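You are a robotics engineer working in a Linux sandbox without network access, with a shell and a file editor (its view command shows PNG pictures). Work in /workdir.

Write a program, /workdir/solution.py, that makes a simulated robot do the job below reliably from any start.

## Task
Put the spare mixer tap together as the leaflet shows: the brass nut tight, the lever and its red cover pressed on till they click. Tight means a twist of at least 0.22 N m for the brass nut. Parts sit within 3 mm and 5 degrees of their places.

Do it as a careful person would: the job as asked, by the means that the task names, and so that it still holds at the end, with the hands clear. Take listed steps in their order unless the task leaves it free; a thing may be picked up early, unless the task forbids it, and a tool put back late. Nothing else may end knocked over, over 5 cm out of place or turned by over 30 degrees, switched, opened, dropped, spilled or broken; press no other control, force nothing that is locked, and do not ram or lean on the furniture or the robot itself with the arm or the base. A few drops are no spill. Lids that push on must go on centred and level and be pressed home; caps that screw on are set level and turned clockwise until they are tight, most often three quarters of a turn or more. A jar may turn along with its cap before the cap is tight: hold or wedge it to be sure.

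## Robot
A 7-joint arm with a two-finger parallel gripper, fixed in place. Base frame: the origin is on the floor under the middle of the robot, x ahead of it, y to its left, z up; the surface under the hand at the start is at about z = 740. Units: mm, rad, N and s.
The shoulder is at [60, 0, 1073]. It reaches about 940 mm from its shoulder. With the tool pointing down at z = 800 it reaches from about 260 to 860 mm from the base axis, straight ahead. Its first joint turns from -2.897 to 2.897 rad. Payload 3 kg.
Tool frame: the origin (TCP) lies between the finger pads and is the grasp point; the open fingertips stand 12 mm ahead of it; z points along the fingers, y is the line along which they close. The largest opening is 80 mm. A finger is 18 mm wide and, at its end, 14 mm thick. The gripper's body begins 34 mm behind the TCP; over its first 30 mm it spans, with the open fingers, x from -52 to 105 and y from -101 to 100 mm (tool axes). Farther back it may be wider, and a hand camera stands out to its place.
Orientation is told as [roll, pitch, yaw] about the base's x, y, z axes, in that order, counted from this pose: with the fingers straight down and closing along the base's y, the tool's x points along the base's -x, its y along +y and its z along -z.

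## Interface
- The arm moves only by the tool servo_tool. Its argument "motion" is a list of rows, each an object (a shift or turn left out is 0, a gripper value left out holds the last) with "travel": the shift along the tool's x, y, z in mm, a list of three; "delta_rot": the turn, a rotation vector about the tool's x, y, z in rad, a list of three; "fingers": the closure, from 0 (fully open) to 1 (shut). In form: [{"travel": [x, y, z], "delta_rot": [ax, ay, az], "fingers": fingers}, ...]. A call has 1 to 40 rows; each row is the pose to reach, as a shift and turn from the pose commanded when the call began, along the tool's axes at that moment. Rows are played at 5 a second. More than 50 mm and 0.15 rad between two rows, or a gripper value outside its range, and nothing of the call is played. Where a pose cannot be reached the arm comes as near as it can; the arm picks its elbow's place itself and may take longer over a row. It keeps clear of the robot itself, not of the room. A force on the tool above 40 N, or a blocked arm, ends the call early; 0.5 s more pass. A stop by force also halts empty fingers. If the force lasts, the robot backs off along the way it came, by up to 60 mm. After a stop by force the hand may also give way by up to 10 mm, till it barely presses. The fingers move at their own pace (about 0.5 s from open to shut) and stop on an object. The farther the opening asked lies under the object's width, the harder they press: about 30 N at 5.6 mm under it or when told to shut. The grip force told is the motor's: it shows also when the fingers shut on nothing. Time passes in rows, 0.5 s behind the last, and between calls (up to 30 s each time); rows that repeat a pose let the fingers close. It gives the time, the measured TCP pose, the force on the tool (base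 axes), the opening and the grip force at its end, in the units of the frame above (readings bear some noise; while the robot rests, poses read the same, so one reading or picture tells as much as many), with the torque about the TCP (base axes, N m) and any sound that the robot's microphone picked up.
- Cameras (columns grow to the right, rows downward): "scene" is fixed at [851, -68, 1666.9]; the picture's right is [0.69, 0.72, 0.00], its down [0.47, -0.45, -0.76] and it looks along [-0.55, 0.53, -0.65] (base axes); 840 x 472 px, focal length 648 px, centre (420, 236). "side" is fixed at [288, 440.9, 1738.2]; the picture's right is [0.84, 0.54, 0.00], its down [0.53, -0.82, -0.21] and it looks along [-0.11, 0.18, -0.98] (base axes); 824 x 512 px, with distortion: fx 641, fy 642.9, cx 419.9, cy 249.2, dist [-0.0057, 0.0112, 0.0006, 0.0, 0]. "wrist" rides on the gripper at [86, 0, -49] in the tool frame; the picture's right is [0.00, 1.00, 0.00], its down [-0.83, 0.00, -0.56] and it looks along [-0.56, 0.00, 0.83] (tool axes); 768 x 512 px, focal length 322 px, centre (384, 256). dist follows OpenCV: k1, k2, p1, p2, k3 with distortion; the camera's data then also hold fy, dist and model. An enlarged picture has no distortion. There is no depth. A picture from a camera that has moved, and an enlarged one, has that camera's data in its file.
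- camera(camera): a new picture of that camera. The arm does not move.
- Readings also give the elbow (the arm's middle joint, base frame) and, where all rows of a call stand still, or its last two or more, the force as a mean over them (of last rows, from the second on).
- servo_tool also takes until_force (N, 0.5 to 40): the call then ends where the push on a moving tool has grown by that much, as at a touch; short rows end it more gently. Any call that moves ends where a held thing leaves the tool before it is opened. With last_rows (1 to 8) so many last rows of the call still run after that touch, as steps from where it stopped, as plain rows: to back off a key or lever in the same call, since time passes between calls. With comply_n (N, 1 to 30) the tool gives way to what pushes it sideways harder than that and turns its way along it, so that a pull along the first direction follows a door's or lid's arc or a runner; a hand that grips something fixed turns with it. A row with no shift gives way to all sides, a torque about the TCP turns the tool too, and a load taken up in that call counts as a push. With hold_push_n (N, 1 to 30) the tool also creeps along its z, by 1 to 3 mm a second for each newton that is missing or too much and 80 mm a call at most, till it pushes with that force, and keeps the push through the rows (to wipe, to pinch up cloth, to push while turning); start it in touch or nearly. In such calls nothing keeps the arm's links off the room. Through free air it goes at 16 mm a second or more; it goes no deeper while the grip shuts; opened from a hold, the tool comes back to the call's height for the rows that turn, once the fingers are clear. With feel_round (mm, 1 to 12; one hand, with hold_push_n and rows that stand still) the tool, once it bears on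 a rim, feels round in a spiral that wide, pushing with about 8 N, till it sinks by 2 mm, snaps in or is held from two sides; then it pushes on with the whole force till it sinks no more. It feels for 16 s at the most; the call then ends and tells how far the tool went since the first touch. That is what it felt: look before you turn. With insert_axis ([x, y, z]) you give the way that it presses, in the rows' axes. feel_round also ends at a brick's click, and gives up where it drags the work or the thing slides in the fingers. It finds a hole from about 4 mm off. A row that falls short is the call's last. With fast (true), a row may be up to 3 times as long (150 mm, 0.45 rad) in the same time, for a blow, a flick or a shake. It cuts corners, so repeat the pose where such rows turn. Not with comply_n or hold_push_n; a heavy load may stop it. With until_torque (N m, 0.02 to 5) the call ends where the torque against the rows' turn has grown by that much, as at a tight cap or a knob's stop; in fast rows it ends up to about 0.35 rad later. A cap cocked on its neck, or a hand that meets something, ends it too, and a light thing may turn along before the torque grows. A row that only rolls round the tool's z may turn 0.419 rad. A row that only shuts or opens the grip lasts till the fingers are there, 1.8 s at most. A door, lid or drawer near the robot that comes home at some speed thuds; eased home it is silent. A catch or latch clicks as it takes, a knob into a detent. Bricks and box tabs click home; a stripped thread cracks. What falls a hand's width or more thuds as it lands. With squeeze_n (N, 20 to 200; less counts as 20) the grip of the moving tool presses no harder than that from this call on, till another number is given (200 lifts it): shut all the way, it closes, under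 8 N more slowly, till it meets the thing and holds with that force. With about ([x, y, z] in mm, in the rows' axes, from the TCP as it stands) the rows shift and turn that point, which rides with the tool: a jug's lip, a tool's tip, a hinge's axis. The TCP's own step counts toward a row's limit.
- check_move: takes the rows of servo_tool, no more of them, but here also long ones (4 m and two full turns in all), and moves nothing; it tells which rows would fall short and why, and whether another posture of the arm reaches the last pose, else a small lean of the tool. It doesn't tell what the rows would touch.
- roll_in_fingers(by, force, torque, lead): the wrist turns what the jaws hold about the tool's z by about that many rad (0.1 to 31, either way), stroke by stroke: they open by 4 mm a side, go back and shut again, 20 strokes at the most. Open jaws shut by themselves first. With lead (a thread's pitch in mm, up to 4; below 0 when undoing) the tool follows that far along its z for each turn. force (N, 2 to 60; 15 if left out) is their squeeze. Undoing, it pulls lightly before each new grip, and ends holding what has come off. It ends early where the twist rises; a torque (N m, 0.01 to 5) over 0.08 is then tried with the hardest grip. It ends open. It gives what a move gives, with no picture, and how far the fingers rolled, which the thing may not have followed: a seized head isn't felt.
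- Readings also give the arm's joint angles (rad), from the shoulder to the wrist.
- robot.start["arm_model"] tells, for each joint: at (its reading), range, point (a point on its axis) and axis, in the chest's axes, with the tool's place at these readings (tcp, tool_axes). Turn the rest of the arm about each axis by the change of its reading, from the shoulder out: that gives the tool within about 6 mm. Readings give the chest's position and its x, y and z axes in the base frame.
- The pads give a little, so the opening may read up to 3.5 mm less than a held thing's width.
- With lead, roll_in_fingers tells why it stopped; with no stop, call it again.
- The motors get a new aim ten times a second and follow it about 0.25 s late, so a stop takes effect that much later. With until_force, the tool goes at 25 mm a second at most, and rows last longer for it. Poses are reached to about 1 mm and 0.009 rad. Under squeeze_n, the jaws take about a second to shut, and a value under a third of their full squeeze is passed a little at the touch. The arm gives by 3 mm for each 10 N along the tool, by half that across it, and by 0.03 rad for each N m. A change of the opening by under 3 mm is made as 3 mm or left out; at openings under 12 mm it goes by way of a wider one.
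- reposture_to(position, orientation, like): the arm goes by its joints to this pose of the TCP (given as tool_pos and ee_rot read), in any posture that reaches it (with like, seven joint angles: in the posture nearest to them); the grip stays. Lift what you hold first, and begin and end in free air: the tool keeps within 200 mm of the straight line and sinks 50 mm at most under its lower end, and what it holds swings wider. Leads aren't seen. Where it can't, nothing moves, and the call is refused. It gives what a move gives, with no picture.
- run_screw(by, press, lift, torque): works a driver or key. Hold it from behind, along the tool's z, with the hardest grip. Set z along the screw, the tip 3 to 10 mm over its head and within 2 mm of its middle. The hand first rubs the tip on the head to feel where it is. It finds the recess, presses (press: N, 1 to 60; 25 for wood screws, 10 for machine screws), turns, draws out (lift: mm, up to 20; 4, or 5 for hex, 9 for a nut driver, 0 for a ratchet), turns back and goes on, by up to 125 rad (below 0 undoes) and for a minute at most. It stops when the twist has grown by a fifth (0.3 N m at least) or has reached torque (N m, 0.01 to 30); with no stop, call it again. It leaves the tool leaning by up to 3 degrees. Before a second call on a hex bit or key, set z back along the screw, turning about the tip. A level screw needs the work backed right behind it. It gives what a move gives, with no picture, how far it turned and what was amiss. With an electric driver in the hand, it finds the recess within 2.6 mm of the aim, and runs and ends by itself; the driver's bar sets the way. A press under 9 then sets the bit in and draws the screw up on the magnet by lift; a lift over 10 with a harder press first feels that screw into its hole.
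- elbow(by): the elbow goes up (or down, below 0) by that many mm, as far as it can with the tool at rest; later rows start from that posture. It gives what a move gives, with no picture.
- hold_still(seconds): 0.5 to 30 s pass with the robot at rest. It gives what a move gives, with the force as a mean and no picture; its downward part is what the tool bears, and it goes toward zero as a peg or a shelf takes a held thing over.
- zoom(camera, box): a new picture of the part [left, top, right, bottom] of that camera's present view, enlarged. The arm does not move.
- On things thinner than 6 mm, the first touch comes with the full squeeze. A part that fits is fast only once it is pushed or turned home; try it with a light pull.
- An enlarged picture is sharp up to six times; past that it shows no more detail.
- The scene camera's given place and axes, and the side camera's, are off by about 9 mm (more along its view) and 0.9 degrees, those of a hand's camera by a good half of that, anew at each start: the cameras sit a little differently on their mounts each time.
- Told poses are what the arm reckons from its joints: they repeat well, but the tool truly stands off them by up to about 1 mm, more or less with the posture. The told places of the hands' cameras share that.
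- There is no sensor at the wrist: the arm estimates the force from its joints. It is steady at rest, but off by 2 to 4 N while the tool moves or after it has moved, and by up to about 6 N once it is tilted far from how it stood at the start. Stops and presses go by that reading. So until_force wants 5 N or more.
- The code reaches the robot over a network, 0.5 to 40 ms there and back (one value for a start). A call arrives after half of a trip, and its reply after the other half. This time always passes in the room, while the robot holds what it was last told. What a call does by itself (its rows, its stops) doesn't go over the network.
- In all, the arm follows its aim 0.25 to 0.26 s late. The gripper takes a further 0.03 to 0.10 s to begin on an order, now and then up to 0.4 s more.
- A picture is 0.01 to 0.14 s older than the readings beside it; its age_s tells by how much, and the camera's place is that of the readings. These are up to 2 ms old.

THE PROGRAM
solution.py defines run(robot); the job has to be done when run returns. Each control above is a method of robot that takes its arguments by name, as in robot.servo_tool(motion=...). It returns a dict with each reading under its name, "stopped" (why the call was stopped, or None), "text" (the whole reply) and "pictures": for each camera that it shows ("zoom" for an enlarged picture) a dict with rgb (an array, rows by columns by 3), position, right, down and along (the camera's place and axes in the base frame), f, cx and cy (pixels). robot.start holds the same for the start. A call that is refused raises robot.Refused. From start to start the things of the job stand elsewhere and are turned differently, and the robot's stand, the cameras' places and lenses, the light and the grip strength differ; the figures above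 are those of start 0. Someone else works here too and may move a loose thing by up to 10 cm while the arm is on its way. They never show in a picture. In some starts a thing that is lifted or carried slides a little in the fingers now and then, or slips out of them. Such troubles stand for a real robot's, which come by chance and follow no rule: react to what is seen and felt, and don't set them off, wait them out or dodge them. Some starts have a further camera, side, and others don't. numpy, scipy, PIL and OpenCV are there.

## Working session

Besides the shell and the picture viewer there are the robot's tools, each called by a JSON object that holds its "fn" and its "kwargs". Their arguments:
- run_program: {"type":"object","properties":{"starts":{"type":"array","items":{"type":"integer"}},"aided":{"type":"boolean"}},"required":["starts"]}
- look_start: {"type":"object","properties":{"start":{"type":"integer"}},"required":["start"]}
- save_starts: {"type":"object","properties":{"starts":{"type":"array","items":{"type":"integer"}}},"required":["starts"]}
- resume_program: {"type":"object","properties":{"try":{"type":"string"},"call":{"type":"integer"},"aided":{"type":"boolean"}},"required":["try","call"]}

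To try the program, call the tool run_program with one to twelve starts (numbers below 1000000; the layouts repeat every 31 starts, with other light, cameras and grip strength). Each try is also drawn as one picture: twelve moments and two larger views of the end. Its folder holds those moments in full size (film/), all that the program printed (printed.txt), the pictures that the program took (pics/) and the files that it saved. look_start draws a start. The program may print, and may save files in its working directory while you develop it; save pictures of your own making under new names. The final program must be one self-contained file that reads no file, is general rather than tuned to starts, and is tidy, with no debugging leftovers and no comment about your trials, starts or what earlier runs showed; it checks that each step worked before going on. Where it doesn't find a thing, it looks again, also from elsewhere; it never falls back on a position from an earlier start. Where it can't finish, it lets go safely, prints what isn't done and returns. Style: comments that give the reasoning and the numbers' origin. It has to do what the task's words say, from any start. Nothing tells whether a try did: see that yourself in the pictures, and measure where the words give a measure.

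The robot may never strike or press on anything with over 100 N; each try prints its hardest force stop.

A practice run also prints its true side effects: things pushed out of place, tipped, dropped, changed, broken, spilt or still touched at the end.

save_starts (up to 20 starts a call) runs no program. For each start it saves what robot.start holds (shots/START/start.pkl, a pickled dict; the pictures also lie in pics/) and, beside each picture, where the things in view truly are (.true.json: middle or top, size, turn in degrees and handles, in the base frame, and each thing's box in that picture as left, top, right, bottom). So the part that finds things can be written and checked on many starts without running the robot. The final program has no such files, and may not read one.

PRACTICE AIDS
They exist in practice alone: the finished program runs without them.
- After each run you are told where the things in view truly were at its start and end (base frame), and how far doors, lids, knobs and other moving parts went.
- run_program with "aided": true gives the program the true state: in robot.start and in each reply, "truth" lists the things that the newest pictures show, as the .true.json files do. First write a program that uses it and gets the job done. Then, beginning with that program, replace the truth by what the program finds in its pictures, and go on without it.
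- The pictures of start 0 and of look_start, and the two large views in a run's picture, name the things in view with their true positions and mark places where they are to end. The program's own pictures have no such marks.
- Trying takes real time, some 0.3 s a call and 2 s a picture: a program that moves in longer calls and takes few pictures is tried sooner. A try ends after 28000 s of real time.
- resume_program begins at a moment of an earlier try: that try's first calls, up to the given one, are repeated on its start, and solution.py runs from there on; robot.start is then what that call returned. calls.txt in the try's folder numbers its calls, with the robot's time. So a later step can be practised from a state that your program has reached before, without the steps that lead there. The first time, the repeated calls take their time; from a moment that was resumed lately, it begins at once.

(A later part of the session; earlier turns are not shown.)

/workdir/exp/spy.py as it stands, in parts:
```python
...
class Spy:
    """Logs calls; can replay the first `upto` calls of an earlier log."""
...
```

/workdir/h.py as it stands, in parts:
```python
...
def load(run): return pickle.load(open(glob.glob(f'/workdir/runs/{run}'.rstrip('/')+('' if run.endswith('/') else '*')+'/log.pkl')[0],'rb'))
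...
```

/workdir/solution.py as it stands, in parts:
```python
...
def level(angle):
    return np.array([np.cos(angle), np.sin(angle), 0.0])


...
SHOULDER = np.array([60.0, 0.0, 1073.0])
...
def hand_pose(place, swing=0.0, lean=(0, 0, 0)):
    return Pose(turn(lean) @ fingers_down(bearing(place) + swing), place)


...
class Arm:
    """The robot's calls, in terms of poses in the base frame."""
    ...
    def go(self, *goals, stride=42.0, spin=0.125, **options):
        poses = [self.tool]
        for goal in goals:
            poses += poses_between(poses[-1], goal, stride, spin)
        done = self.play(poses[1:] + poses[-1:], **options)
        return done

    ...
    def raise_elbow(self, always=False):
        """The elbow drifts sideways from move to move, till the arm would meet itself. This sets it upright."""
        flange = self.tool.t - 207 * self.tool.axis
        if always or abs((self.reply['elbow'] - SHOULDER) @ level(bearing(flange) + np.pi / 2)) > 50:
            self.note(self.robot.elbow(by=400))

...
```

```bash
cd /workdir; cat src/c_vision.py; cat exp/spy.py exp/dev.py lg.sh ed.py; ls exp runs
```

```text
# ---------------------------------------------------------------------------------------------- pictures

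# The hand camera's place in the tool frame as the task gives it: columns are right, down and along.
MOUNT = Pose(turn(Y * -0.598) @ np.array([[0, -1, 0], [1, 0, 0], [0, 0, 1]]), (86, 0, -49))


def log_colours(rgb, blur):
    """Brightness, warmth (red over blue) and greenness. Light and colour cast only add constants to these."""
    c = np.log(cv2.GaussianBlur(rgb.astype(np.float32), (0, 0), blur) + 8)
    return np.dstack([c[..., :2].mean(2), c[..., 0] - c[..., 2], c[..., 1] - (c[..., 0] + c[..., 2]) / 2])


def bench_colour(pictures):
    """The colour of the bench's light wood in one camera's pictures."""
    c = np.vstack([log_colours(p['rgb'], 1.0)[::4, ::4].reshape(-1, 3) for p in pictures])
    wood = (c[:, 0] > 4.2) & (abs(c[:, 1] - 0.8) < 0.4) & (abs(c[:, 2] - 0.07) < 0.1)
    return np.median(c[wood] if wood.mean() > 0.03 else c, 0)


def stuff_map(colours, stuff):
    """How much each pixel looks like the material, from 0 to 1. Colours are counted from the bench's.

    Measured (warmth, greenness): grey (-0.5, -0.04), brass (0.8 and more, 0.35), red (0.6, -0.55),
    blue (-1.5, -0.1), teal (-0.9, 0.4). Dark wood has the bench's hue and is 0.7 to 0.9 darker.
    """
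    light, warm, green = np.moveaxis(colours, -1, 0)
    if stuff in ('chrome', 'white', 'black'):
        grey = ramp(warm, -0.17, -0.33) * ramp(warm, -1.05, -0.85) * ramp(abs(green + 0.04), 0.22, 0.14)
        return grey * {'chrome': ramp(light, -1.3, -0.8), 'white': ramp(light, -0.25, 0.15),
                       'black': ramp(light, -0.35, -0.7)}[stuff]
    if stuff == 'brass':
        return ramp(green, 0.09, 0.18) * ramp(warm, 0.05, 0.3)
    if stuff == 'red':
        return ramp(green, -0.18, -0.32) * ramp(warm, -0.2, 0.05)
    if stuff == 'blue':
        return ramp(warm, -0.85, -1.1) * ramp(green, 0.15, 0.03)
    if stuff == 'teal':
        return ramp(green, 0.1, 0.2) * ramp(warm, -0.3, -0.5)
    wood = ramp(warm, -0.35, -0.2) * ramp(warm, 0.7, 0.5) * ramp(abs(green + 0.02), 0.18, 0.1)
    dark = np.maximum(ramp(light, -0.4, -0.65), ramp(green, -0.02, -0.045) * ramp(light, -0.05, -0.25))
    return wood * (dark if stuff == 'dark' else 1 - dark)


def camera_of(picture):
    axes = np.c_[picture['right'], picture['down'], picture['along']]
    return Pose(Rotation.from_matrix(axes).as_matrix(), picture['position'])


class View:
    """A picture and its camera. For the hand camera, `mount` replaces the told place on the gripper."""

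    def __init__(self, picture, bench, mount=None, opening=80.0):
        self.rgb = picture['rgb']
        self.focal = picture['f']
        self.centre = np.array([picture['cx'], picture['cy']]) - 0.5
        self.camera = camera_of(picture)
        self.colours = (log_colours(self.rgb, 0.8) - bench).astype(np.float32)
        self.maps = {}
        self.fingers, self.opening = [], opening
        if mount is not None:
            self.tool = self.camera @ MOUNT.inv()
            self.camera = self.tool @ mount
            self.fingers = finger_blocks(opening)

    def project(self, points):
        q = self.camera.inv()(points)
        return self.centre + self.focal * q[..., :2] / np.maximum(q[..., 2:], 1e-3)

    def open_pixels(self):
        """1 where the picture shows the room, 0 where a finger is in the way."""
        if 'open' not in self.maps:
            mask = np.ones(self.rgb.shape[:2], np.float32)
            for block in self.fingers:
                corners = block.frame((block.half + 0.5) * list(itertools.product((-1, 1), repeat=3)))
                outline = cv2.convexHull(self.project(self.tool(corners)).astype(np.int32))
                cv2.fillConvexPoly(mask, outline, 0)
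            self.maps['open'] = mask
        return self.maps['open']

    def read(self, image, points):
        """The image's values where the points fall, 0 outside of it."""
        pixels = np.clip(self.project(points), -9, 9999).astype(np.float32).reshape(-1, 2)
        count = len(pixels)
        pixels = np.resize(pixels, (count // 1024 + 1, 1024, 2))     # remap takes no very long rows
        values = cv2.remap(image, pixels, None, cv2.INTER_LINEAR).reshape((-1,) + image.shape[2:])
        return values[:count].reshape(points.shape[:-1] + image.shape[2:])

    def likeness_map(self, stuff):
        if stuff not in self.maps:
            self.maps[stuff] = stuff_map(self.colours, stuff).astype(np.float32)
        return self.maps[stuff]

    def likeness(self, stuff, points):
        return self.read(self.likeness_map(stuff), points)

    def shows(self, points):
        """Which points fall inside the picture with no finger in front of them."""
        pixels = self.project(points)
        seen = ((pixels > 3) & (pixels < np.array(self.rgb.shape[1::-1]) - 4)).all(-1)
        if self.fingers:
            near, eye = self.tool.inv()(points), self.tool.inv()(self.camera.t)
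            path = eye + unit(near - eye)[:, None] * np.arange(60.0, 130.0, 2.0)[:, None]
            before = np.arange(60.0, 130.0, 2.0) < np.linalg.norm(near - eye, axis=1)[:, None] - 1
            seen &= ~(np.any([b.holds(path) for b in self.fingers], 0) & before).any(1)
        return seen


def shared_likeness(views, stuff, points):
    """The likeness at points in space, as a mean over the views that show them."""
    shown = [v.read(v.open_pixels(), points) for v in views]
    total = sum(v.likeness(stuff, points) * s for v, s in zip(views, shown))
    return total / np.maximum(sum(shown), min(len(views), 1.5))


# ------------------------------------------------------------------------------------------ edge fitting

TRIALS = norm.ppf(qmc.Halton(6, seed=0).random(3000) * 0.998 + 0.001)


class Clues:
    """The edges that one view shows near a model's edges.

    For each model point, `across` is the direction that crosses its edge in the picture, and `strength`
    tells how sharp a step in colour lies at each of the `offsets` (mm) along that direction.
    """

    def __init__(self, view, points, along, reach):
        self.view, self.points = view, points
        self.across = unit(np.cross(points - view.camera.t, along))
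        self.offsets = np.linspace(-reach, reach, 81)
        pixel = np.linalg.norm(points.mean(0) - view.camera.t) / view.focal if len(points) else 1.0
        self.pixel = pixel
        if not len(points):
            self.strength = np.zeros((0, 81))
            return
        line = points[:, None] + self.across[:, None] * self.offsets[:, None]
        # Three parallel scans, so that grain and edges that run another way count for little.
        scans = [view.read(view.colours, line + (along * k * max(pixel, 0.35))[:, None]) for k in (-2, 0, 2)]
        colours = np.mean(scans, 0) * [1.0, 1.5, 2.0]               # shadows change brightness but not hue
        step = self.offsets[1] - self.offsets[0]
        blur = max(0.8 * step, 0.7 * pixel, 0.1)
        slope = np.linalg.norm(gaussian_filter1d(colours, blur / step, axis=1, order=1, mode='nearest'), axis=2)
        jump = slope * 2.5 * np.hypot(blur, pixel) / step
        inside = view.read(np.ones(view.rgb.shape[:2], np.float32), line) > 0.99
        self.strength = jump * (maximum_filter(~inside, (1, 9)) == 0)

    def peaks(self, count=4):
        """Offsets and weights of the sharpest steps at each point."""
        s = self.strength
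        before, at, after = s[:, :-2], s[:, 1:-1], s[:, 2:]
        height = np.where((at > before) & (at >= after), at, 0)
        where = self.offsets[1:-1] + (self.offsets[1] - self.offsets[0]) * np.clip(
            0.5 * (after - before) / np.maximum(2 * at - before - after, 1e-6), -0.5, 0.5)
        best = np.argsort(-height, 1)[:, :count]
        height = np.take_along_axis(height, best, 1)
        return np.take_along_axis(where, best, 1), height ** 2 / (height ** 2 + 0.2 ** 2)

    def by_thing(self, origin):
        """How a twist of the thing about `origin` moves each point across its edge."""
        return np.c_[self.across, np.cross(self.points - origin, self.across)]

    def by_camera(self):
        """The same for a twist of the camera in its own axes."""
        R = self.view.camera.R
        return -self.by_thing(self.view.camera.t) @ np.kron(np.eye(2), R)

    def matched(self, within):
        where, weight = self.peaks()
        return (weight * (abs(where) < max(within, 1.2 * self.pixel))).max(1, initial=0)


def gather(view, shape, pose, reach, others=()):
    """Clues for a shape at a pose. `others` are (shape, pose) of things that may stand before it."""
    points, along = shape.edges(pose.inv()(view.camera.t), Z @ pose.R, np.clip(shape.size.max() / 40, 0.8, 2.5))
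    points, along = pose(points), along @ pose.R.T
    seen = view.shows(points)
    for other, place in others:
        seen &= ~other.hides(place.inv()(points), place.inv()(view.camera.t))
    return Clues(view, points[seen], along[seen], reach)


def best_twist(effect, clues, spread, offset, reach):
    """The change of the unknowns that lays the most model points on edges.

    `effect` tells how each unknown moves each point, `spread` is each unknown's expected size and `offset`
    how far it has moved already. Many trial changes are scored; the best are polished by least squares.
    """
    where, weight = (np.vstack(v) for v in zip(*[c.peaks() for c in clues]))
    if len(where) < 12:
        return np.zeros(len(spread))
    effect, offset = effect * spread, offset / spread
    grid = np.linspace(-reach, reach, 61)
    table = (weight[..., None] * np.exp(-0.5 * ((where[..., None] - grid) / (reach / 7)) ** 2)).max(1)
    table[:, [0, -1]] = 0
    # Trials spread as the unknowns do, but no wider than the scans reach.
    shaping = np.linalg.inv(np.linalg.cholesky(np.eye(len(spread)) + effect.T @ effect / len(effect) / (0.3 * reach) ** 2))
    trials = np.zeros((len(TRIALS), len(spread)))
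    trials[1:, :6] = TRIALS[1:] * np.linspace(0.3, 1.2, len(TRIALS) - 1)[:, None]
    trials = trials @ shaping
    some = np.arange(0, len(effect), max(1, len(effect) // 300))
    cells = np.clip(np.rint((trials @ effect[some].T / reach + 1) * 30).astype(int), 0, 60)
    trials = trials[np.r_[0, np.argsort(-table[some, cells].sum(1))[:10]]]
    pixel = max(c.pixel for c in clues)
    stiffness = 1 / len(effect) ** 0.5       # points along one edge share their errors
    for width in np.maximum(reach * np.array([0.25, 0.2, 0.15, 0.12, 0.1, 0.08, 0.06]), max(0.7 * pixel, 0.12)):
        miss = where - (trials @ effect.T)[..., None]
        pull = weight * np.exp(-0.5 * (miss / width) ** 2)
        score = pull.max(2).sum(1) * stiffness - 0.1 * ((trials + offset) ** 2).sum(1)
        pull = pull / (pull.sum(2, keepdims=True) + 0.3) * stiffness / width ** 2
        normal = np.einsum('tn,ni,nj->tij', pull.sum(2), effect, effect, optimize=True) + np.eye(len(spread))
        trials = trials + np.linalg.solve(normal, ((pull * miss).sum(2) @ effect - trials - offset)[..., None])[..., 0]
    return trials[np.argmax(score)] * spread


def fit(views, shape, pose, spread, axes=np.eye(3), reach=8.0, others=()):
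    """Lays a shape's edges on the views' edges. Gives the pose and the share of the edges that was found.

    `spread` is how far the given pose may be off: three shifts and three turns along `axes`. With several
    views each may be off sideways by 0.002 rad, as the arm's own error differs from posture to posture.
    """
    to_world = np.kron(np.eye(2), axes)
    loose = 2 * len(views) if len(views) > 1 else 0
    spread = np.r_[np.maximum(spread, [0.01] * 3 + [1e-4] * 3), [0.002] * loose]
    offset = np.zeros(len(spread))
    cameras = [v.camera for v in views]
    floor = max(1.0, 4 * max(np.linalg.norm(pose.t - v.camera.t) / v.focal for v in views))
    for reach in np.maximum(reach * np.array([1, 0.7, 0.4, 0.2, 0.1]), floor):
        clues = [gather(v, shape, pose, reach, others) for v in views]
        effect = [np.c_[c.by_thing(pose.t) @ to_world, np.zeros((len(c.points), loose))] for c in clues]
        for k in range(loose // 2):
            effect[k][:, 6 + 2 * k:8 + 2 * k] = clues[k].by_camera()[:, 3:5]
        change = best_twist(np.vstack(effect), clues, spread, offset, reach)
        offset += change
        pose = pose.twisted(to_world @ change[:6])
        for k in range(loose // 2):
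            views[k].camera = cameras[k] @ Pose(turn(np.r_[offset[6 + 2 * k:8 + 2 * k], 0]))
    found = np.concatenate([gather(v, shape, pose, floor, others).matched(0.45) for v in views])
    for view, camera in zip(views, cameras):
        view.camera = camera
    return pose, float(found.sum() / max(len(found), 30))


def colour_match(views, shape, pose, others=()):
    """The share of the shape's surface that has the right colour in the views; None if too little shows."""
    likes = []
    for view in views:
        eye = pose.inv()(view.camera.t)
        to_eye = unit(eye - shape.points)
        facing = (shape.normals * to_eye).sum(1)
        mirrored_up = (2 * facing[:, None] * shape.normals - to_eye) @ (Z @ pose.R)
        # Chrome looks grey only where it mirrors the room, not the bench.
        index = np.flatnonzero((facing > 0.25) & ((shape.stuff != 'chrome') | (mirrored_up > 0.15)))
        index = index[::max(1, len(index) // 250)]
        points = pose(shape.points[index])
        seen = view.shows(points) & ~shape.hides(shape.points[index], eye)
        for other, place in others:
            seen &= ~other.hides(place.inv()(points), place.inv()(view.camera.t))
        if seen.sum() >= max(6, 0.25 * len(index)):
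            likes.append(np.concatenate([view.likeness(s, points[seen & (shape.stuff[index] == s)])
                                         for s in set(shape.stuff[index][seen])]).mean())
    return float(np.mean(likes)) if likes else None


def plain_match(edges, colours):
    """Whether a fit from close by is a true one.

    A part that is there matches 0.65 to 0.9 of its edges, or about 0.5 where it is dark or mirrors its
    surroundings; then its colour has to agree. The rims of other parts match up to 0.56.
    """
    return edges > 0.63 or (edges > 0.4 and (colours or 0) > 0.55)


def calibrate(views, finger_view, body):
    """Finds the camera's true place on the gripper together with the tap body's pose.

    The fingers pin the camera down where parts will be held; the body, seen from all sides, fixes its tilt.
    The task puts the camera's error at some 5 mm (more along its view) and 0.009 rad.
    """
    points, along = finger_edges(finger_view.opening).edges(None, None, 0.4)
    points, along = finger_view.tool(points), along @ finger_view.tool.R.T
    spread = np.array([6, 6, 9, 0.008, 0.008, 0.008, 10, 10, 1.5, 0.1])

    def refine(offset, reaches, with_body):
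        for reach in reaches:
            mount, pose = MOUNT @ Pose(turn(offset[3:6]), offset[:3]), body.twisted(np.r_[offset[6:9], 0, 0, offset[9]])
            for view in views + [finger_view]:
                view.camera = view.tool @ mount
            clues = [Clues(finger_view, points, along, reach)] + [gather(v, BODY, pose, reach) for v in with_body]
            effect = [np.c_[c.by_camera(), c.by_thing(pose.t)[:, [0, 1, 2, 5]] * (k > 0)] for k, c in enumerate(clues)]
            offset = offset + best_twist(np.vstack(effect), clues, spread, offset, reach)
        found = [c.matched(0.5).mean() for c in clues]
        return min(found[0], np.mean(found)), offset, mount, pose

    starts = [np.r_[shift, np.zeros(7)] for shift in itertools.product((-11, -4, 4, 11), (-11, -4, 4, 11), (-11, 0, 11))]
    offset = max((refine(s, (8, 5, 3, 1.5, 1.2), []) for s in starts), key=lambda r: r[0])[1]
    refine(offset, [1.2], [])
    body = fit(views, BODY, body, [8, 8, 1, 0, 0, 0.1], reach=14)[0]
    quality, _, mount, body = refine(offset, (3, 3, 2, 1.5, 1.2, 1.2, 1.2), views)
    return mount, body, quality


import pickle, time, glob, copy
np.set_printoptions(suppress=True, precision=2, linewidth=200)
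def _pack(r):
    r = dict(r); r['pictures'] = {k: dict(p, rgb=cv2.imencode('.png', p['rgb'], [cv2.IMWRITE_PNG_COMPRESSION, 1])[1]) for k, p in r.get('pictures', {}).items()}; return r
def _unpack(r):
    r = dict(r); r['pictures'] = {k: dict(p, rgb=cv2.imdecode(p['rgb'], 1)) for k, p in r['pictures'].items()}; return r
class ReplayOver(BaseException): pass
class Spy:
    """Logs calls; can replay the first `upto` calls of an earlier log."""
    def __init__(s, robot, replay=None, upto=0):
        s.r = robot; s.n = 0; s.quiet = False; s.upto = upto; s.Refused = robot.Refused if robot else KeyError
        s.old = pickle.load(open(glob.glob(f'/workdir/runs/{replay}*/log.pkl')[0], 'rb')) if replay else None
        s.start = _unpack(s.old[0][2]) if replay else robot.start
        s.log = [('start', {}, _pack(s.start))]; s.last = s.start
    def __getattr__(s, name):
        def call(**k):
            s.n += 1
            if s.n <= s.upto and s.n < len(s.old):
                if s.old[s.n][0] != name: print('REPLAY MISMATCH', s.n, name, s.old[s.n][0]); raise ReplayOver()
                s.log.append(s.old[s.n]); r = _unpack(s.old[s.n][2])
            else:
                if s.r is None: raise ReplayOver()
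                try: r = getattr(s.r, name)(**k)
                except s.Refused as e:
                    s.n -= 1; print('REFUSED', name, e); raise
                s.log.append((name, k, _pack(r)))
            s.last = r
            if s.quiet: return r
            if name in ('camera', 'zoom'): print(f'  [{s.n}] pic')
            elif name != 'check_move':
                known = ('clock','tool_pos','ee_rot','wrist_','gripper_','joint','elbow','chest')
                extra = ' | '.join(l for l in r['text'].split('\n') if not l.startswith(known + ('stops so far', 'mean force'))).replace("the force on the tool changed by as much as was asked; the commanded pose now lies on the row's line, as far along as the tool got", 'FORCE')
                o = ','.join(f'{a}={b}' for a, b in k.items() if a != 'motion')
                print(f"  [{s.n}] t{r['clock']} {len(k['motion']) if 'motion' in k else name} {o} {r['tool_pos']} {r['ee_rot']} F{r['wrist_force']} T{r['wrist_torque']} w{r['gripper_width']}/{r['gripper_force']} {extra}".replace(', ', ' '))
            else: print(f'  [{s.n}]', name, r['text'])
            return r
        return call
    def save(s): pickle.dump(s.log, open('log.pkl', 'wb'))
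TN = {'screw cover': 'red cover', 'swivel spout': 'spout', 'spare tap lever': 'lever', 'tap cartridge': 'cartridge'}

_run = run
REPLAY = (None, 0)
def run(robot):
    spy = Spy(robot, *REPLAY); t0 = time.time()
    try: _run(spy)
    except Exception:
        import traceback; print(traceback.format_exc())
    finally:
        spy.save(); print('real', time.time() - t0); print('=' * 1600)
# usage: lg.sh RUN  -> compact log
for d in runs/$1*; do echo "#### $d"; grep -E '=====|AGAIN|HELD|SEAT|TROUBLE|TAP|TWIST|roll_in|Stopped|put together|Error|REFUSED|leant|blocked|left the tool|heard|feel_round|reposture|limit at' $d/printed.txt | python -c "
import sys,re
for l in sys.stdin:
    l=l.rstrip()
    if l.startswith(('AGAIN','SEAT','HELD')):
        t=l.split(']')[-1].split(); e=float(t[0]); v=[abs(float(x)) for x in re.findall(r'\[([^\]]*)\]',l)[1 if l[0]=='A' else 0].split()]
        if e>(.44 if 'spout' in l else .66) and max(v)<(3 if l[0]=='A' else 1.3) and not re.search(r' 2 \[',l): continue
    if l.startswith('=====') and 'mount' in l: print('=',l.split()[1],end=' '); continue
    if l.startswith('  ['): l=l.split(']')[0]+'] '+re.split(r' w[0-9.]+/[0-9.]+ ',l)[-1].replace('the twist at the wrist rose to the torque asked for','TW').replace('stopped in row','s')
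    if l.startswith('TAP'): l='TAP q='+l.split(']')[1].split()[1][:4]
    if l.startswith('TWIST'): print('tw%.2f(z%.2f)'%(float(l.split()[1]),float(l.split()[2])),end=' '); continue
    print(l[:170])
"; done
def sub(f,a,b):
    f='/workdir/src/'+[n for n in __import__('os').listdir('/workdir/src') if n.startswith(f)][0]
    s=open(f).read(); assert s.count(a)==1,(f,a,s.count(a))
    open(f,'w').write(s.replace(a,b))
def between(f,a,b,new):
    f='/workdir/src/'+[n for n in __import__('os').listdir('/workdir/src') if n.startswith(f)][0]
    s=open(f).read(); assert s.count(a)==1,(f,a,s.count(a)); i=s.index(a); j=s.index(b,i) if b else len(s)
    open(f,'w').write(s[:i]+new+s[j:])
exp:
dev.py
e1.py
e10.py
e2.py
e3.py
e4.py
e5.py
e6.py
e7.py
e8.py
e9.py
spy.py
xlib.py

runs:
002_start0
003_start0
004_start9
005_start9
006_start0
006_start1
006_start3
006_start4
007_start3
008_start3
009_start10
009_start11
009_start12
009_start13
009_start14
009_start15
009_start2
009_start5
009_start6
009_start7
009_start8
009_start9
010_start3
010_start8
011_start0
011_start1
011_start6
011_start9
012_start1
013_start12
013_start13
013_start2
013_start5
013_start7
013_start8
014_start7
015_start13
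015_start35
015_start41
015_start42
015_start45
015_start5
016_start5
017_start5
018_start7
```

View /workdir/runs/018_start7/pole.png

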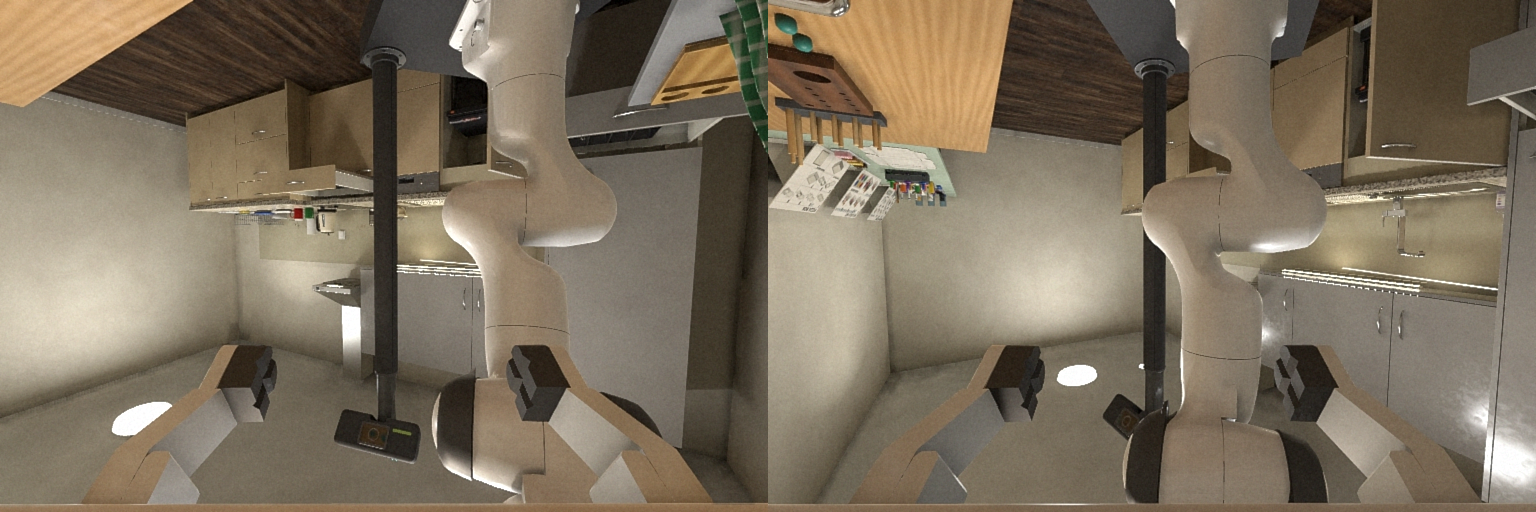

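```bash
cd /workdir; cat exp/e10.py; cat exp/e9.py; cat runs/017_start5/printed.txt | cut -c1-300 | head -50; cat runs/016_start5/printed.txt | cut -c1-300 | head -40; ls runs/017_start5 runs/017_start5/film
```

```text
def run(robot):
    spy = Spy(robot); spy.quiet = True
    arm = Arm(spy); out = []
    for p in ((420, 330, 1150), (450, 0, 1150)):
        p = np.array(p, float); h = heading(np.array([-162, 172]) - p[:2])
        arm.go(Pose(turn(level(h - np.pi / 2) * 1.05) @ fingers_down(h), p))
        pic = robot.camera(camera='wrist')['pictures']['wrist']; out.append(pic)
    pickle.dump(out, open('pole.pkl', 'wb'))
    cv2.imwrite('pole.png', np.hstack([p['rgb'][..., ::-1] for p in out]))

def run(robot):
    spy = Spy(robot); spy.quiet = True
    arm = Arm(spy)
    def yaw():
        r = spy.zoom(camera='wrist', box=[200, 200, 568, 445])
        t = [t for t in r['truth'] if 'nut' in t['name']]
        return t[0].get('yaw') if t else None
    c = arm.tool.t.copy()
    arm.go(hand_pose(c, 3.2)); arm.settle(hand_pose(c, 3.2))
    arm.grip(0, squeeze_n=200)
    print('gripped', arm.reply['gripper_force'], arm.reply['wrist_torque'], yaw())
    t0 = arm.tool
    for k in range(1, 75):
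        a = 0.05 * k
        g = Pose(turn(-Z * a) @ t0.R, t0.t - Z * 1.5 * min(a, 1.2) / 6.283)
        arm.play([g])
        y = yaw()
        print(k, 'lag %.3f' % (a - swing_of(t0) + swing_of(arm.tool)), 'Tz', arm.reply['wrist_torque'][2], 'nut', y, arm.reply.get('heard') or '', arm.stopped or '')
    arm.grip(70); print('open', arm.reply['wrist_torque'], yaw())
start [-192.1  362.8 1139.4] [1.066, -0.654, 0.906, 2.25, 0.511, 1.365, 1.744] [-69.9, -101.9, 1354.9] []
up [-191.6  362.9 1225.3] [1.045, -0.639, 0.831, 2.04, 0.456, 1.564, 1.766] [-65.1, -94.0, 1360.0] ["w 3: the arm would meet the robot's body; short by 3.0 mm and 0.0 rad)"]
elbow [-191.6  362.9 1225.3] [1.094, -0.607, 0.806, 2.042, 0.424, 1.552, 1.794] [-54.0, -91.1, 1364.9] []
across [-132.1  503.1 1224.9] [-0.084, -1.218, 1.018, 1.651, 1.119, 2.054, 0.155] [-214.9, 93.1, 1223.1] ["0: the arm would meet the robot's body; short by 8.0 mm and 0.052 rad)"]
down [-127.2  510.  1214.7] [-0.089, -1.218, 1.042, 1.663, 1.121, 2.028, 0.098] [-215.3, 96.1, 1221.0] [": the arm would meet the robot's body; short by 28.0 mm and 0.105 rad)"]
elbow [-127.2  510.  1214.7] [-0.089, -1.22, 1.042, 1.665, 1.121, 2.028, 0.098] [-215.3, 96.1, 1221.0] []
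350 760 1.90 True
350 900 1.90 True
350 1080 1.90 True
650 760 1.90 True
650 900 1.90 True
650 1080 1.90 True
750 760 1.90 True
750 900 1.90 True
750 1080 1.90 True
would fall short: row 3, 4, 5, 6, 7 (row 3: the arm would meet the robot's body; short by 47.0 mm and 0.017 rad; another posture of the arm reaches the last pose)
============================================================================================================================================================================================================================================================================================================
start [-192.1  362.8 1139.4] [1.066, -0.654, 0.906, 2.25, 0.511, 1.365, 1.744] [-69.9, -101.9, 1354.9] []
elbow [-192.1  362.9 1139.4] [1.216, -0.559, 0.806, 2.26, 0.407, 1.312, 1.831] [-37.0, -90.8, 1371.1] ['out of reach, approached as far as the arm can: row 1']
elbow [-192.1  362.8 1139.4] [1.216, -0.559, 0.806, 2.26, 0.407, 1.312, 1.831] [-37.0, -90.8, 1371.1] ['out of reach, approached as far as the arm can: row 1']
REFUSED reposture_to it found no way there; nothing moved
refused it found no way there; nothing moved
REFUSED reposture_to it found no way there; nothing moved
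refused it found no way there; nothing moved
b 1.3 r 300 [ -62.6  375.  1119.7] [0.297, -1.44, 0.953, 2.337, 1.025, 1.899, 0.538] [-252.9, -25.0, 1162.0] ['out of reach, approached as far as the arm can: row 1']
b 1.3 r 360 [ -62.6  375.  1119.6] [0.297, -1.44, 0.953, 2.337, 1.025, 1.899, 0.538] [-252.9, -25.0, 1162.0] ['out of reach, approached as far as the arm can: row 1']
b 1.3 r 440 [ -62.6  375.  1119.7] [0.297, -1.44, 0.953, 2.337, 1.025, 1.899, 0.538] [-252.9, -25.0, 1162.0] ['out of reach, approached as far as the arm can: row 1']
b 1.5 r 300 [ -62.6  375.  1119.7] [0.297, -1.44, 0.953, 2.337, 1.025, 1.899, 0.538] [-252.9, -25.0, 1162.0] ['out of reach, approached as far as the arm can: row 1']
b 1.5 r 360 [ -62.6  375.  1119.6] [0.297, -1.44, 0.953, 2.337, 1.025, 1.899, 0.538] [-252.9, -25.0, 1162.0] ['out of reach, approached as far as the arm can: row 1']
b 1.5 r 440 [ -62.6  375.  1119.6] [0.297, -1.44, 0.953, 2.337, 1.025, 1.899, 0.538] [-252.9, -25.0, 1162.0] ['out of reach, approached as far as the arm can: row 1']
b 1.7 r 300 [ -55.7  368.3 1116.1] [0.215, -1.562, 0.925, 2.347, 1.072, 2.009, 0.356] [-262.1, -2.9, 1125.7] ['out of reach, approached as far as the arm can: row 1']
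b 1.7 r 360 [ -55.7  368.3 1116.1] [0.216, -1.562, 0.925, 2.349, 1.072, 2.009, 0.356] [-262.1, -2.9, 1125.7] ['out of reach, approached as far as the arm can: row 1']
b 1.7 r 440 [ -55.7  368.3 1116.1] [0.216, -1.562, 0.925, 2.349, 1.072, 2.009, 0.356] [-262.1, -2.9, 1125.7] ['out of reach, approached as far as the arm can: row 1']
b 2.1 r 300 [ -94.6  321.3 1080.2] [0.771, -1.199, 0.951, 2.545, 0.86, 1.58, -0.77] [-186.1, -144.9, 1232.0] ['out of reach, approached as far as the arm can: row 1']
b 2.1 r 360 [ -94.7  321.3 1080.3] [0.771, -1.201, 0.951, 2.545, 0.86, 1.58, -0.77] [-186.1, -144.9, 1232.0] ['out of reach, approached as far as the arm can: row 1']
b 2.3 r 300 [-161.1  337.4 1080.2] [1.077, -0.787, 0.923, 2.464, 0.627, 1.285, -0.527] [-87.0, -135.0, 1331.0] ['out of reach, approached as far as the arm can: row 1']
b 2.3 r 360 [-161.2  337.4 1080.2] [1.077, -0.787, 0.923, 2.463, 0.627, 1.285, -0.527] [-88.0, -134.9, 1331.0] ['out of reach, approached as far as the arm can: row 1']
b 2.3 r 440 [-167.6  336.4 1080.5] [1.08, -0.784, 0.932, 2.456, 0.628, 1.283, -0.522] [-87.0, -135.2, 1331.9] ['out of reach, approached as far as the arm can: row 1']
runs/017_start5:
calls.txt
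film
film.png
pics
printed.txt
solution.py

runs/017_start5/film:
00_0s.png
01_0s.png
02_0s.png
03_6s.png
04_6s.png
05_6s.png
06_6s.png
07_6s.png
08_6s.png
09_11s.png
10_11s.png
11_11s.png
```

```bash
cd /workdir; python -c "
import pickle,numpy as np
np.set_printoptions(suppress=True,precision=2,linewidth=200)
for s in range(16):
    st=pickle.load(open(f'shots/{s}/start.pkl','rb'))
    print(s, np.array(st['joint angles']), st['tool_pos'], st['ee_rot'], st['elbow'], list(st['pictures']), st['pictures']['scene']['position'], st['pictures'].get('side',{}).get('position'))
print(st['arm_model'])
"
```

```text
0 [ 1.51 -0.51  0.32  2.53  0.17  1.11  1.71] [-49.6, 376.6, 1080.2] [-0.002, 0.0, -0.002] [28.9, -84.1, 1386.8] ['scene', 'wrist', 'side'] [ 851.   -68.  1666.9] [ 288.   440.9 1738.2]
1 [ 1.18 -0.47  0.02  2.53  0.01  1.08  1.2 ] [202.5, 368.9, 1077.0] [-0.002, 0.0, -0.002] [31.9, -64.1, 1392.0] ['scene', 'wrist', 'side'] [ 717.2  319.5 1534.3] [  -4.1  349.4 1787.5]
2 [ 1.   -0.03  0.    2.2   0.    0.98  1.  ] [341.9, 443.2, 1037.9] [0.0, 0.0, 0.0] [99.0, 61.9, 1391.1] ['scene', 'wrist', 'side'] [-346.6  146.9 1492. ] [ 226.9  459.4 1791.9]
3 [ 0.66 -0.31  0.03  2.46  0.01  0.99  0.69] [395.8, 280.7, 1052.1] [0.0, 0.0, 0.0] [44.9, -9.0, 1398.9] ['scene', 'wrist', 'side'] [  79.5 -944.2 1640.6] [ 353.9 -233.4 1770.6]
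4 [ 0.14 -0.76 -0.13  2.66 -0.09  1.24  0.08] [382.4, -2.6, 1104.0] [0.004, 0.0, 0.002] [-95.0, -34.1, 1359.1] ['scene', 'wrist', 'side'] [ 171.   505.  1438.4] [ 464.2  -73.4 1755.2]
5 [ 1.07 -0.65  0.91  2.25  0.51  1.36  1.74] [-192.1, 362.8, 1139.4] [0.0, 0.0, 0.0] [-69.9, -101.9, 1354.9] ['scene', 'wrist', 'side'] [-279.4  326.2 1687.1] [ 369.4  358.  1800.4]
6 [ 1.09 -0.08  0.03  2.05  0.    1.16  1.13] [288.2, 480.3, 1112.4] [0.002, -0.002, 0.0] [84.0, 52.9, 1393.9] ['scene', 'wrist', 'side'] [ 842.7  -34.1 1389.7] [ 357.9  745.6 1775.1]
7 [ 0.89 -0.16  0.01  2.23  0.    1.08  0.9 ] [369.4, 386.9, 1082.7] [-0.002, 0.002, 0.0] [79.0, 24.1, 1398.1] ['scene', 'wrist', 'side'] [-183.1  680.3 1519.2] [ 448.1  688.3 1773. ]
8 [ 1.35 -0.4   0.48  2.4   0.2   1.11  1.71] [-70.0, 415.6, 1087.3] [0.0, 0.0, 0.0] [10.0, -46.2, 1393.0] ['scene', 'wrist', 'side'] [ 572.8  374.  1620.7] [ -25.1  327.  1726.9]
9 [ 1.21 -0.12  0.02  2.21  0.    1.05  1.23] [228.7, 479.0, 1072.5] [0.003, -0.004, 0.004] [73.9, 41.8, 1397.1] ['scene', 'wrist', 'side'] [-259.1  295.  1598.9] [ 208.6  666.7 1798.5]
10 [ 1.29 -0.55  0.02  2.69  0.01  1.    1.3 ] [153.3, 348.2, 1039.8] [0.0, 0.0, 0.0] [32.0, -91.1, 1385.1] ['scene', 'wrist', 'side'] [ 821.4  138.5 1380.5] [ 349.3  222.9 2071.8]
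11 [ 1.09 -0.07  0.02  2.16  0.    1.05  1.11] [290.4, 468.9, 1066.7] [0.0, 0.0, 0.0] [85.9, 55.1, 1394.0] ['scene', 'wrist', 'side'] [ 558.1 -386.4 1410.6] [ 244.4  159.9 1770.3]
12 [ 1.29 -0.35  0.53  2.22  0.18  1.23  1.74] [-85.2, 440.9, 1136.3] [0.002, 0.0, -0.002] [9.1, -27.0, 1393.9] ['scene', 'wrist', 'side'] [ 913.4  -42.8 1702.3] [  85.2  314.9 1794.7]
13 [ 1.27 -0.56  0.23  2.58  0.13  1.11  1.4 ] [79.4, 374.0, 1078.5] [0.0, 0.0, 0.0] [13.2, -90.0, 1383.9] ['scene', 'wrist', 'side'] [ 716.2 -110.7 1607.1] [  84.   396.4 1823.9]
14 [ 0.43 -0.71  0.02  2.69  0.02  1.15  0.44] [356.3, 144.4, 1079.3] [0.0, 0.002, 0.0] [-71.3, -56.9, 1367.1] ['scene', 'wrist', 'side'] [ 332.7  669.6 1477.9] [ 366.7   97.9 1810.9]
15 [ 1.04 -0.08  0.03  2.07  0.    1.16  1.07] [311.2, 465.3, 1108.7] [0.0, 0.0, 0.0] [85.9, 50.0, 1395.1] ['scene', 'wrist', 'side'] [ 806.  -542.1 1774.8] [ 401.8  270.8 1782.8]
{'at': [1.04458, -0.0829, 0.03072, 2.06752, 0.00262, 1.15698, 1.07408], 'range': [[-2.86234, 2.86234], [-1.72788, 1.72788], [-2.86234, 2.86234], [0.10472, 3.03687], [-2.86234, 2.86234], [-0.57596, 3.12414], [-3.64774, 2.07694]], 'point': [[60.0, 0.0, 0.0], [60.0, 0.0, 0.0], [46.8, -22.6, 314.9], [85.9, 49.7, 321.7], [269.1, 388.1, 242.8], [269.1, 388.1, 242.8], [311.0, 465.4, 135.8]], 'axis': [[0.0, 0.0, 1.0], [-0.8647, 0.5022, 0.0], [-0.0416, -0.0717, 0.9966], [-0.8797, 0.4755, -0.0025], [0.4363, 0.8049, -0.4022], [-0.8792, 0.4765, -0.0001], [0.0, -0.0002, -1.0]], 'slides': [False, False, False, False, False, False, False], 'tcp': [311.0, 465.4, 35.8], 'tool_axes': [[-1.0, 0.0, 0.0], [0.0, 1.0, -0.0002], [0.0, -0.0002, -1.0]]}
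```

```bash
cd /workdir; cat > t39.py <<'E'
import pickle,numpy as np,cv2
np.set_printoptions(suppress=True,precision=1)
P=pickle.load(open('runs/018_start7/pole.pkl','rb'))
def ray(p,u,v):
    d=np.array(p['right'])*(u-p['cx'])/p['f']+np.array(p['down'])*(v-p['cy'])/p['f']+np.array(p['along']); return np.array(p['position']),d/np.linalg.norm(d)
def tri(a,b):
    A=np.zeros((3,3));B=np.zeros(3)
    for p,(u,v) in zip(P,(a,b)):
        o,d=ray(p,u,v);M=np.eye(3)-np.outer(d,d);A+=M;B+=M@o
    x=np.linalg.solve(A,B);return x,[np.linalg.norm(np.cross(x-ray(p,*q)[0],ray(p,*q)[1])) for p,q in zip(P,(a,b))]
print('foot',tri((384,60),(1154-768,70)))
print('joint',tri((386,373),(1154-768,370)))
print('top',tri((387,420),(1154-768,405)))
print('phone end',tri((335,428),(1107-768,408)))
E
python t39.py; ls runs/013_start5 runs/015_start5/film | head -40
```

```text
foot (array([-163.5,  171.4,  753.2]), [np.float64(0.8541680179243945), np.float64(0.8541680179244189)])
joint (array([-164.9,  169.3, 1417.8]), [np.float64(0.38977291261959346), np.float64(0.3897729126196476)])
top (array([-158.5,  169.7, 1510.7]), [np.float64(10.427902367111782), np.float64(10.427902367111937)])
phone end (array([-158. ,  284.6, 1523. ]), [np.float64(1.2182916015464338), np.float64(1.2182916015464076)])
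runs/013_start5:
calls.txt
film
film.png
log.pkl
pics
printed.txt
solution.py

runs/015_start5/film:
00_0s.png
01_0s.png
02_0s.png
03_5s.png
04_5s.png
05_5s.png
06_5s.png
07_5s.png
08_5s.png
09_8s.png
10_8s.png
11_8s.png
```

View /workdir/runs/017_start5/film.png

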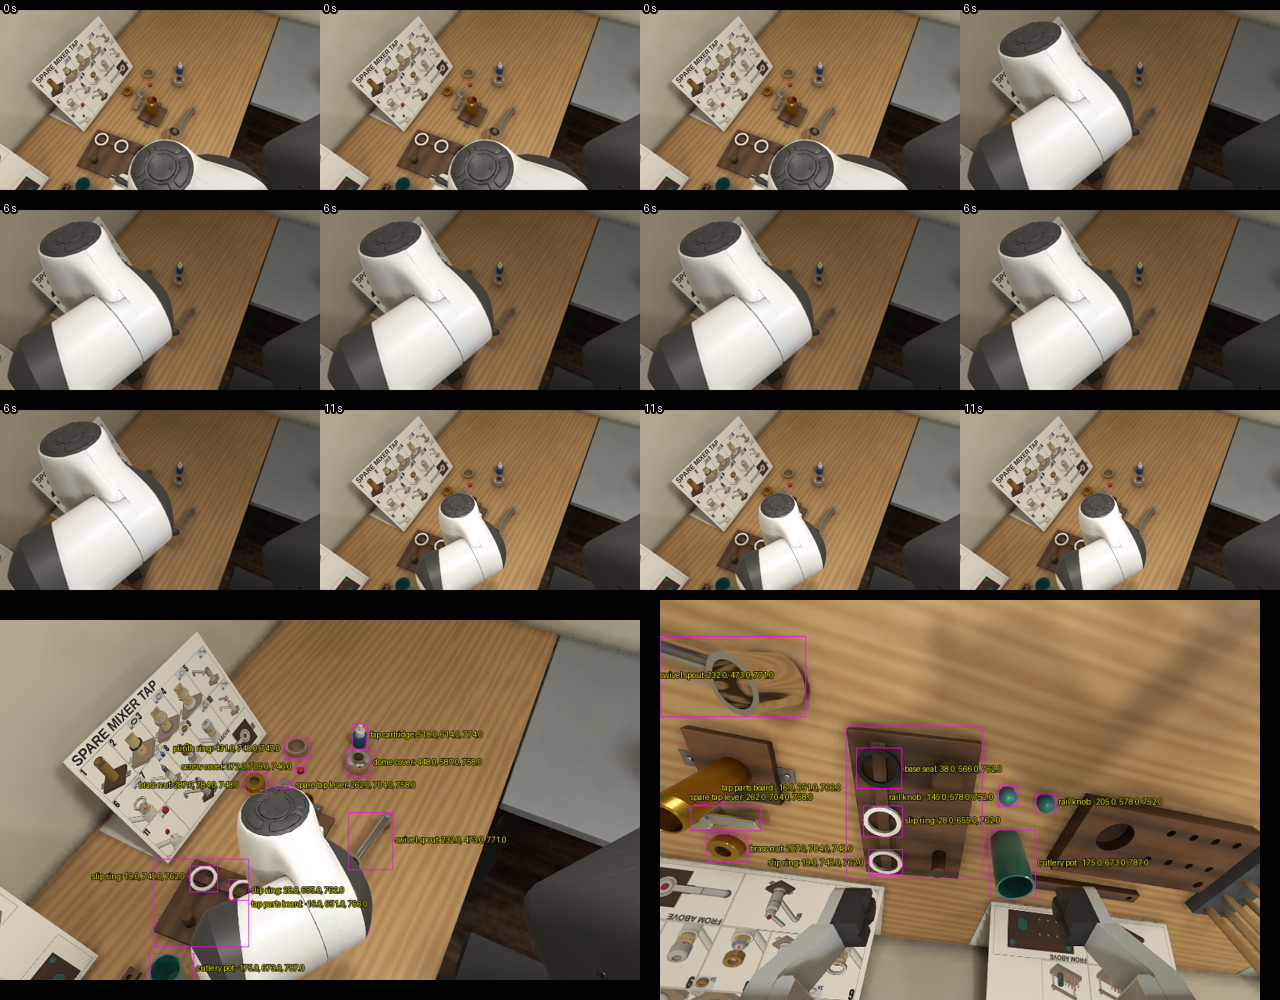

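```bash
cd /workdir; cat > t40.py <<'E'
import pickle,numpy as np
from scipy.spatial.transform import Rotation as Ro
np.set_printoptions(suppress=True,precision=2,linewidth=200)
st=pickle.load(open('shots/15/start.pkl','rb')); m=st['arm_model']
def fk(q):
    pts=np.array(m['point']+[m['tcp']],float); ax=np.array(m['axis'],float)
    for i in range(7):
        R=Ro.from_rotvec(ax[i]/np.linalg.norm(ax[i])*(q[i]-m['at'][i])).as_matrix(); o=pts[i].copy()
        pts[i+1:]=(pts[i+1:]-o)@R.T+o; ax[i+1:]=ax[i+1:]@R.T
    return pts+[0,0,1073],ax
if __name__=='__main__':
  S=dict(A=[1.066,-0.654,0.906,2.25,0.511,1.365,1.744],B=[1.045,-0.639,0.831,2.04,0.456,1.564,1.766],C=[-0.084,-1.218,1.018,1.651,1.119,2.054,0.155],
  D=[0.297,-1.44,0.953,2.337,1.025,1.899,0.538],E=[0.215,-1.562,0.925,2.347,1.072,2.009,0.356],F=[0.771,-1.199,0.951,2.545,0.86,1.58,-0.77],G=[1.077,-0.787,0.923,2.464,0.627,1.285,-0.527],H=[1.216,-0.559,0.806,2.26,0.407,1.312,1.831],
  s0=[1.51,-0.51,0.32,2.53,0.17,1.11,1.71],s12=[1.29,-0.35,0.53,2.22,0.18,1.23,1.74])
  P=np.array([-164,170.])
  for k,q in S.items():
    p,a=fk(q); w=p[4]; u=a[4]; e=p[3]
    def sd(o,d):
        d2=d[:2]/np.linalg.norm(d[:2]); t=(P-o[:2])@d2/np.linalg.norm(d[:2]); x=o+t*d
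        return round(float(d2[0]*(P-o[:2])[1]-d2[1]*(P-o[:2])[0]),1), x, round(float(t))
    print(k,'elbow',e,'wrist',w,'tcp',p[7],'| axis5: pole left by',*sd(w,u),'| e-w',*sd(w,(w-e)/np.linalg.norm(w-e)), 'a6',a[5])
E
python t40.py; ls shots/5 shots/5/pics
```

```text
A elbow [ -70.27 -101.48 1354.73] wrist [-176.68  276.55 1345.84] tcp [-191.53  362.76 1138.65] | axis5: pole left by 5.7 [-158.4   170.97 1368.45] -110 | e-w 16.7 [-147.96  174.52 1348.24] -106 a6 [-0.99 -0.17 -0.  ]
B elbow [ -64.89  -93.78 1359.79] wrist [-174.41  276.44 1432.21] tcp [-191.37  363.25 1225.43] | axis5: pole left by 10.2 [-153.95  171.97 1432.68] -106 | e-w 20.2 [-144.62  175.73 1412.51] -107 a6 [-0.98 -0.19 -0.  ]
C elbow [-214.65   93.6  1222.83] wrist [-164.57  421.95 1432.54] tcp [-131.54  503.17 1225.43] | axis5: pole left by -93.3 [-250.77  204.37 1310.12] -264 | e-w -38.6 [-202.11  175.81 1275.34] -294 a6 [-0.93  0.37 -0.  ]
D elbow [-253.27  -25.54 1161.59] wrist [-112.71  302.13 1326.44] tcp [ -62.86  374.87 1119.55] | axis5: pole left by -32.9 [-191.04  188.67 1279.32] -146 | e-w -5.0 [-168.55  171.95 1260.95] -156 a6 [-0.82  0.57  0.  ]
E elbow [-262.31   -2.94 1125.43] wrist [-111.81  301.17 1323.35] tcp [ -55.77  368.67 1116.26] | axis5: pole left by -41.3 [-196.23  195.83 1260.27] -149 | e-w -11.4 [-174.22  175.06 1241.27] -163 a6 [-0.78  0.63 -0.01]
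F elbow [-185.45 -144.83 1232.44] wrist [-122.23  238.92 1287.62] tcp [ -94.4   321.08 1080.13] | axis5: pole left by 17.6 [-147.33  164.39 1287.34] -79 | e-w 30.0 [-134.39  165.12 1277.  ] -76 a6 [-0.95  0.32 -0.  ]
G elbow [ -87.35 -134.91 1331.32] wrist [-156.84  249.16 1287.01] tcp [-161.21  336.94 1080.  ] | axis5: pole left by 11.4 [-152.57  170.62 1310.14] -82 | e-w 21.1 [-143.2   173.76 1295.71] -77 a6 [-1.   -0.05 -0.  ]
H elbow [ -37.22  -91.03 1371.16] wrist [-168.82  278.24 1346.22] tcp [-191.36  363.28 1139.24] | axis5: pole left by 23.1 [-141.71  175.9  1374.22] -110 | e-w 31.8 [-134.05  180.67 1352.81] -104 a6 [-0.97 -0.26  0.  ]
s0 elbow [  28.86  -84.18 1386.97] wrist [ -39.14  289.67 1287.4 ] tcp [ -51.14  375.9  1080.03] | axis5: pole left by 140.6 [ -24.83  189.99 1337.93] -113 | e-w 144.3 [ -22.07  195.82 1312.39] -99 a6 [-0.99 -0.14 -0.  ]
s12 elbow [   8.41  -28.3  1394.21] wrist [ -68.65  353.48 1343.12] tcp [ -81.97  440.85 1136.32] | axis5: pole left by 123.4 [ -42.18  189.69 1401.57] -176 | e-w 129.8 [ -36.8   195.68 1364.24] -162 a6 [-0.99 -0.16 -0.  ]
shots/5:
pics
start.pkl

shots/5/pics:
000_scene.json
000_scene.png
000_scene.true.json
000_side.json
000_side.png
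000_side.true.json
000_wrist.json
000_wrist.png
000_wrist.true.json
```

```bash
cd /workdir; cat > exp/e11.py <<'E'

def run(robot):
    spy = Spy(robot); spy.quiet = True
    arm = Arm(spy)
    def tell(n): print(n, arm.tool.t, arm.reply['joint angles'], arm.reply['elbow'], arm.stopped, [l[-90:] for l in arm.reply['text'].split('\n') if 'short' in l or 'reach' in l])
    tell('start')
    for b, r, z in ((2.7, 400, 1140), (2.95, 260, 1180), (2.9, 170, 1210), (2.2, 170, 1210), (1.4, 170, 1210), (1.2, 450, 1120)):
        arm.go(hand_pose(SHOULDER * X + level(b) * r + Z * z))
        tell((b, r, z))
    arm.raise_elbow(True); tell('elbow')
    for b in (1.7, 1.8, 1.9, 2.0, 2.1, 2.2):
        arm.go(hand_pose(SHOULDER * X + level(b) * 500 + Z * 1080)); tell(b)
    arm.go(hand_pose(SHOULDER * X + level(1.3) * 500 + Z * 1080)); tell(1.3)
    print('=' * 1600)
E
cat src/[a-h]_*.py exp/spy.py exp/e11.py | grep -v '#DBG' > solution.py
python - <<'E'
import json,numpy as np
for s in range(16):
    T={}
    for c in ('scene','side','wrist'):
        try: j=json.load(open(f'/workdir/shots/{s}/pics/000_{c}.true.json'))
        except Exception as e: continue
        for t in (j if isinstance(j,list) else j['things']):
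            p=t.get('middle') or t.get('top') or t.get('centre') or t.get('position')
            T[t['name']+str(round(p[0]))]=p
    b={k:round(float(np.arctan2(p[1],p[0]-60)),2) for k,p in T.items() if any(w in k for w in ('seal','ring','spout','lever','cover','cartridge','nut','body'))}
    print(s,min(b.values()),max(b.values()),[ (k,v) for k,v in b.items() if 'body' in k or v==max(b.values())])
E
```

```text
0 0.97 1.59 [('slip ring47', 1.59)]
1 1.0 1.93 [('swivel spout-139', 1.93)]
2 1.03 1.89 [('swivel spout-131', 1.89)]
3 -0.73 0.29 [('swivel spout568', 0.29)]
4 -0.39 0.37 [('swivel spout467', 0.37)]
5 0.93 1.63 [('slip ring19', 1.63)]
6 0.94 1.53 [('base seal83', 1.53), ('slip ring89', 1.53)]
7 0.37 1.26 [('swivel spout246', 1.26)]
8 1.02 1.83 [('swivel spout-120', 1.83)]
9 0.99 1.75 [('swivel spout-54', 1.75)]
10 0.81 1.7 [('swivel spout-20', 1.7)]
11 0.26 1.2 [('swivel spout293', 1.2)]
12 0.95 1.95 [('swivel spout-155', 1.95)]
13 0.4 1.29 [('swivel spout300', 1.29)]
14 -0.51 0.35 [('swivel spout699', 0.35)]
15 0.24 0.91 [('base seal433', 0.91)]
```

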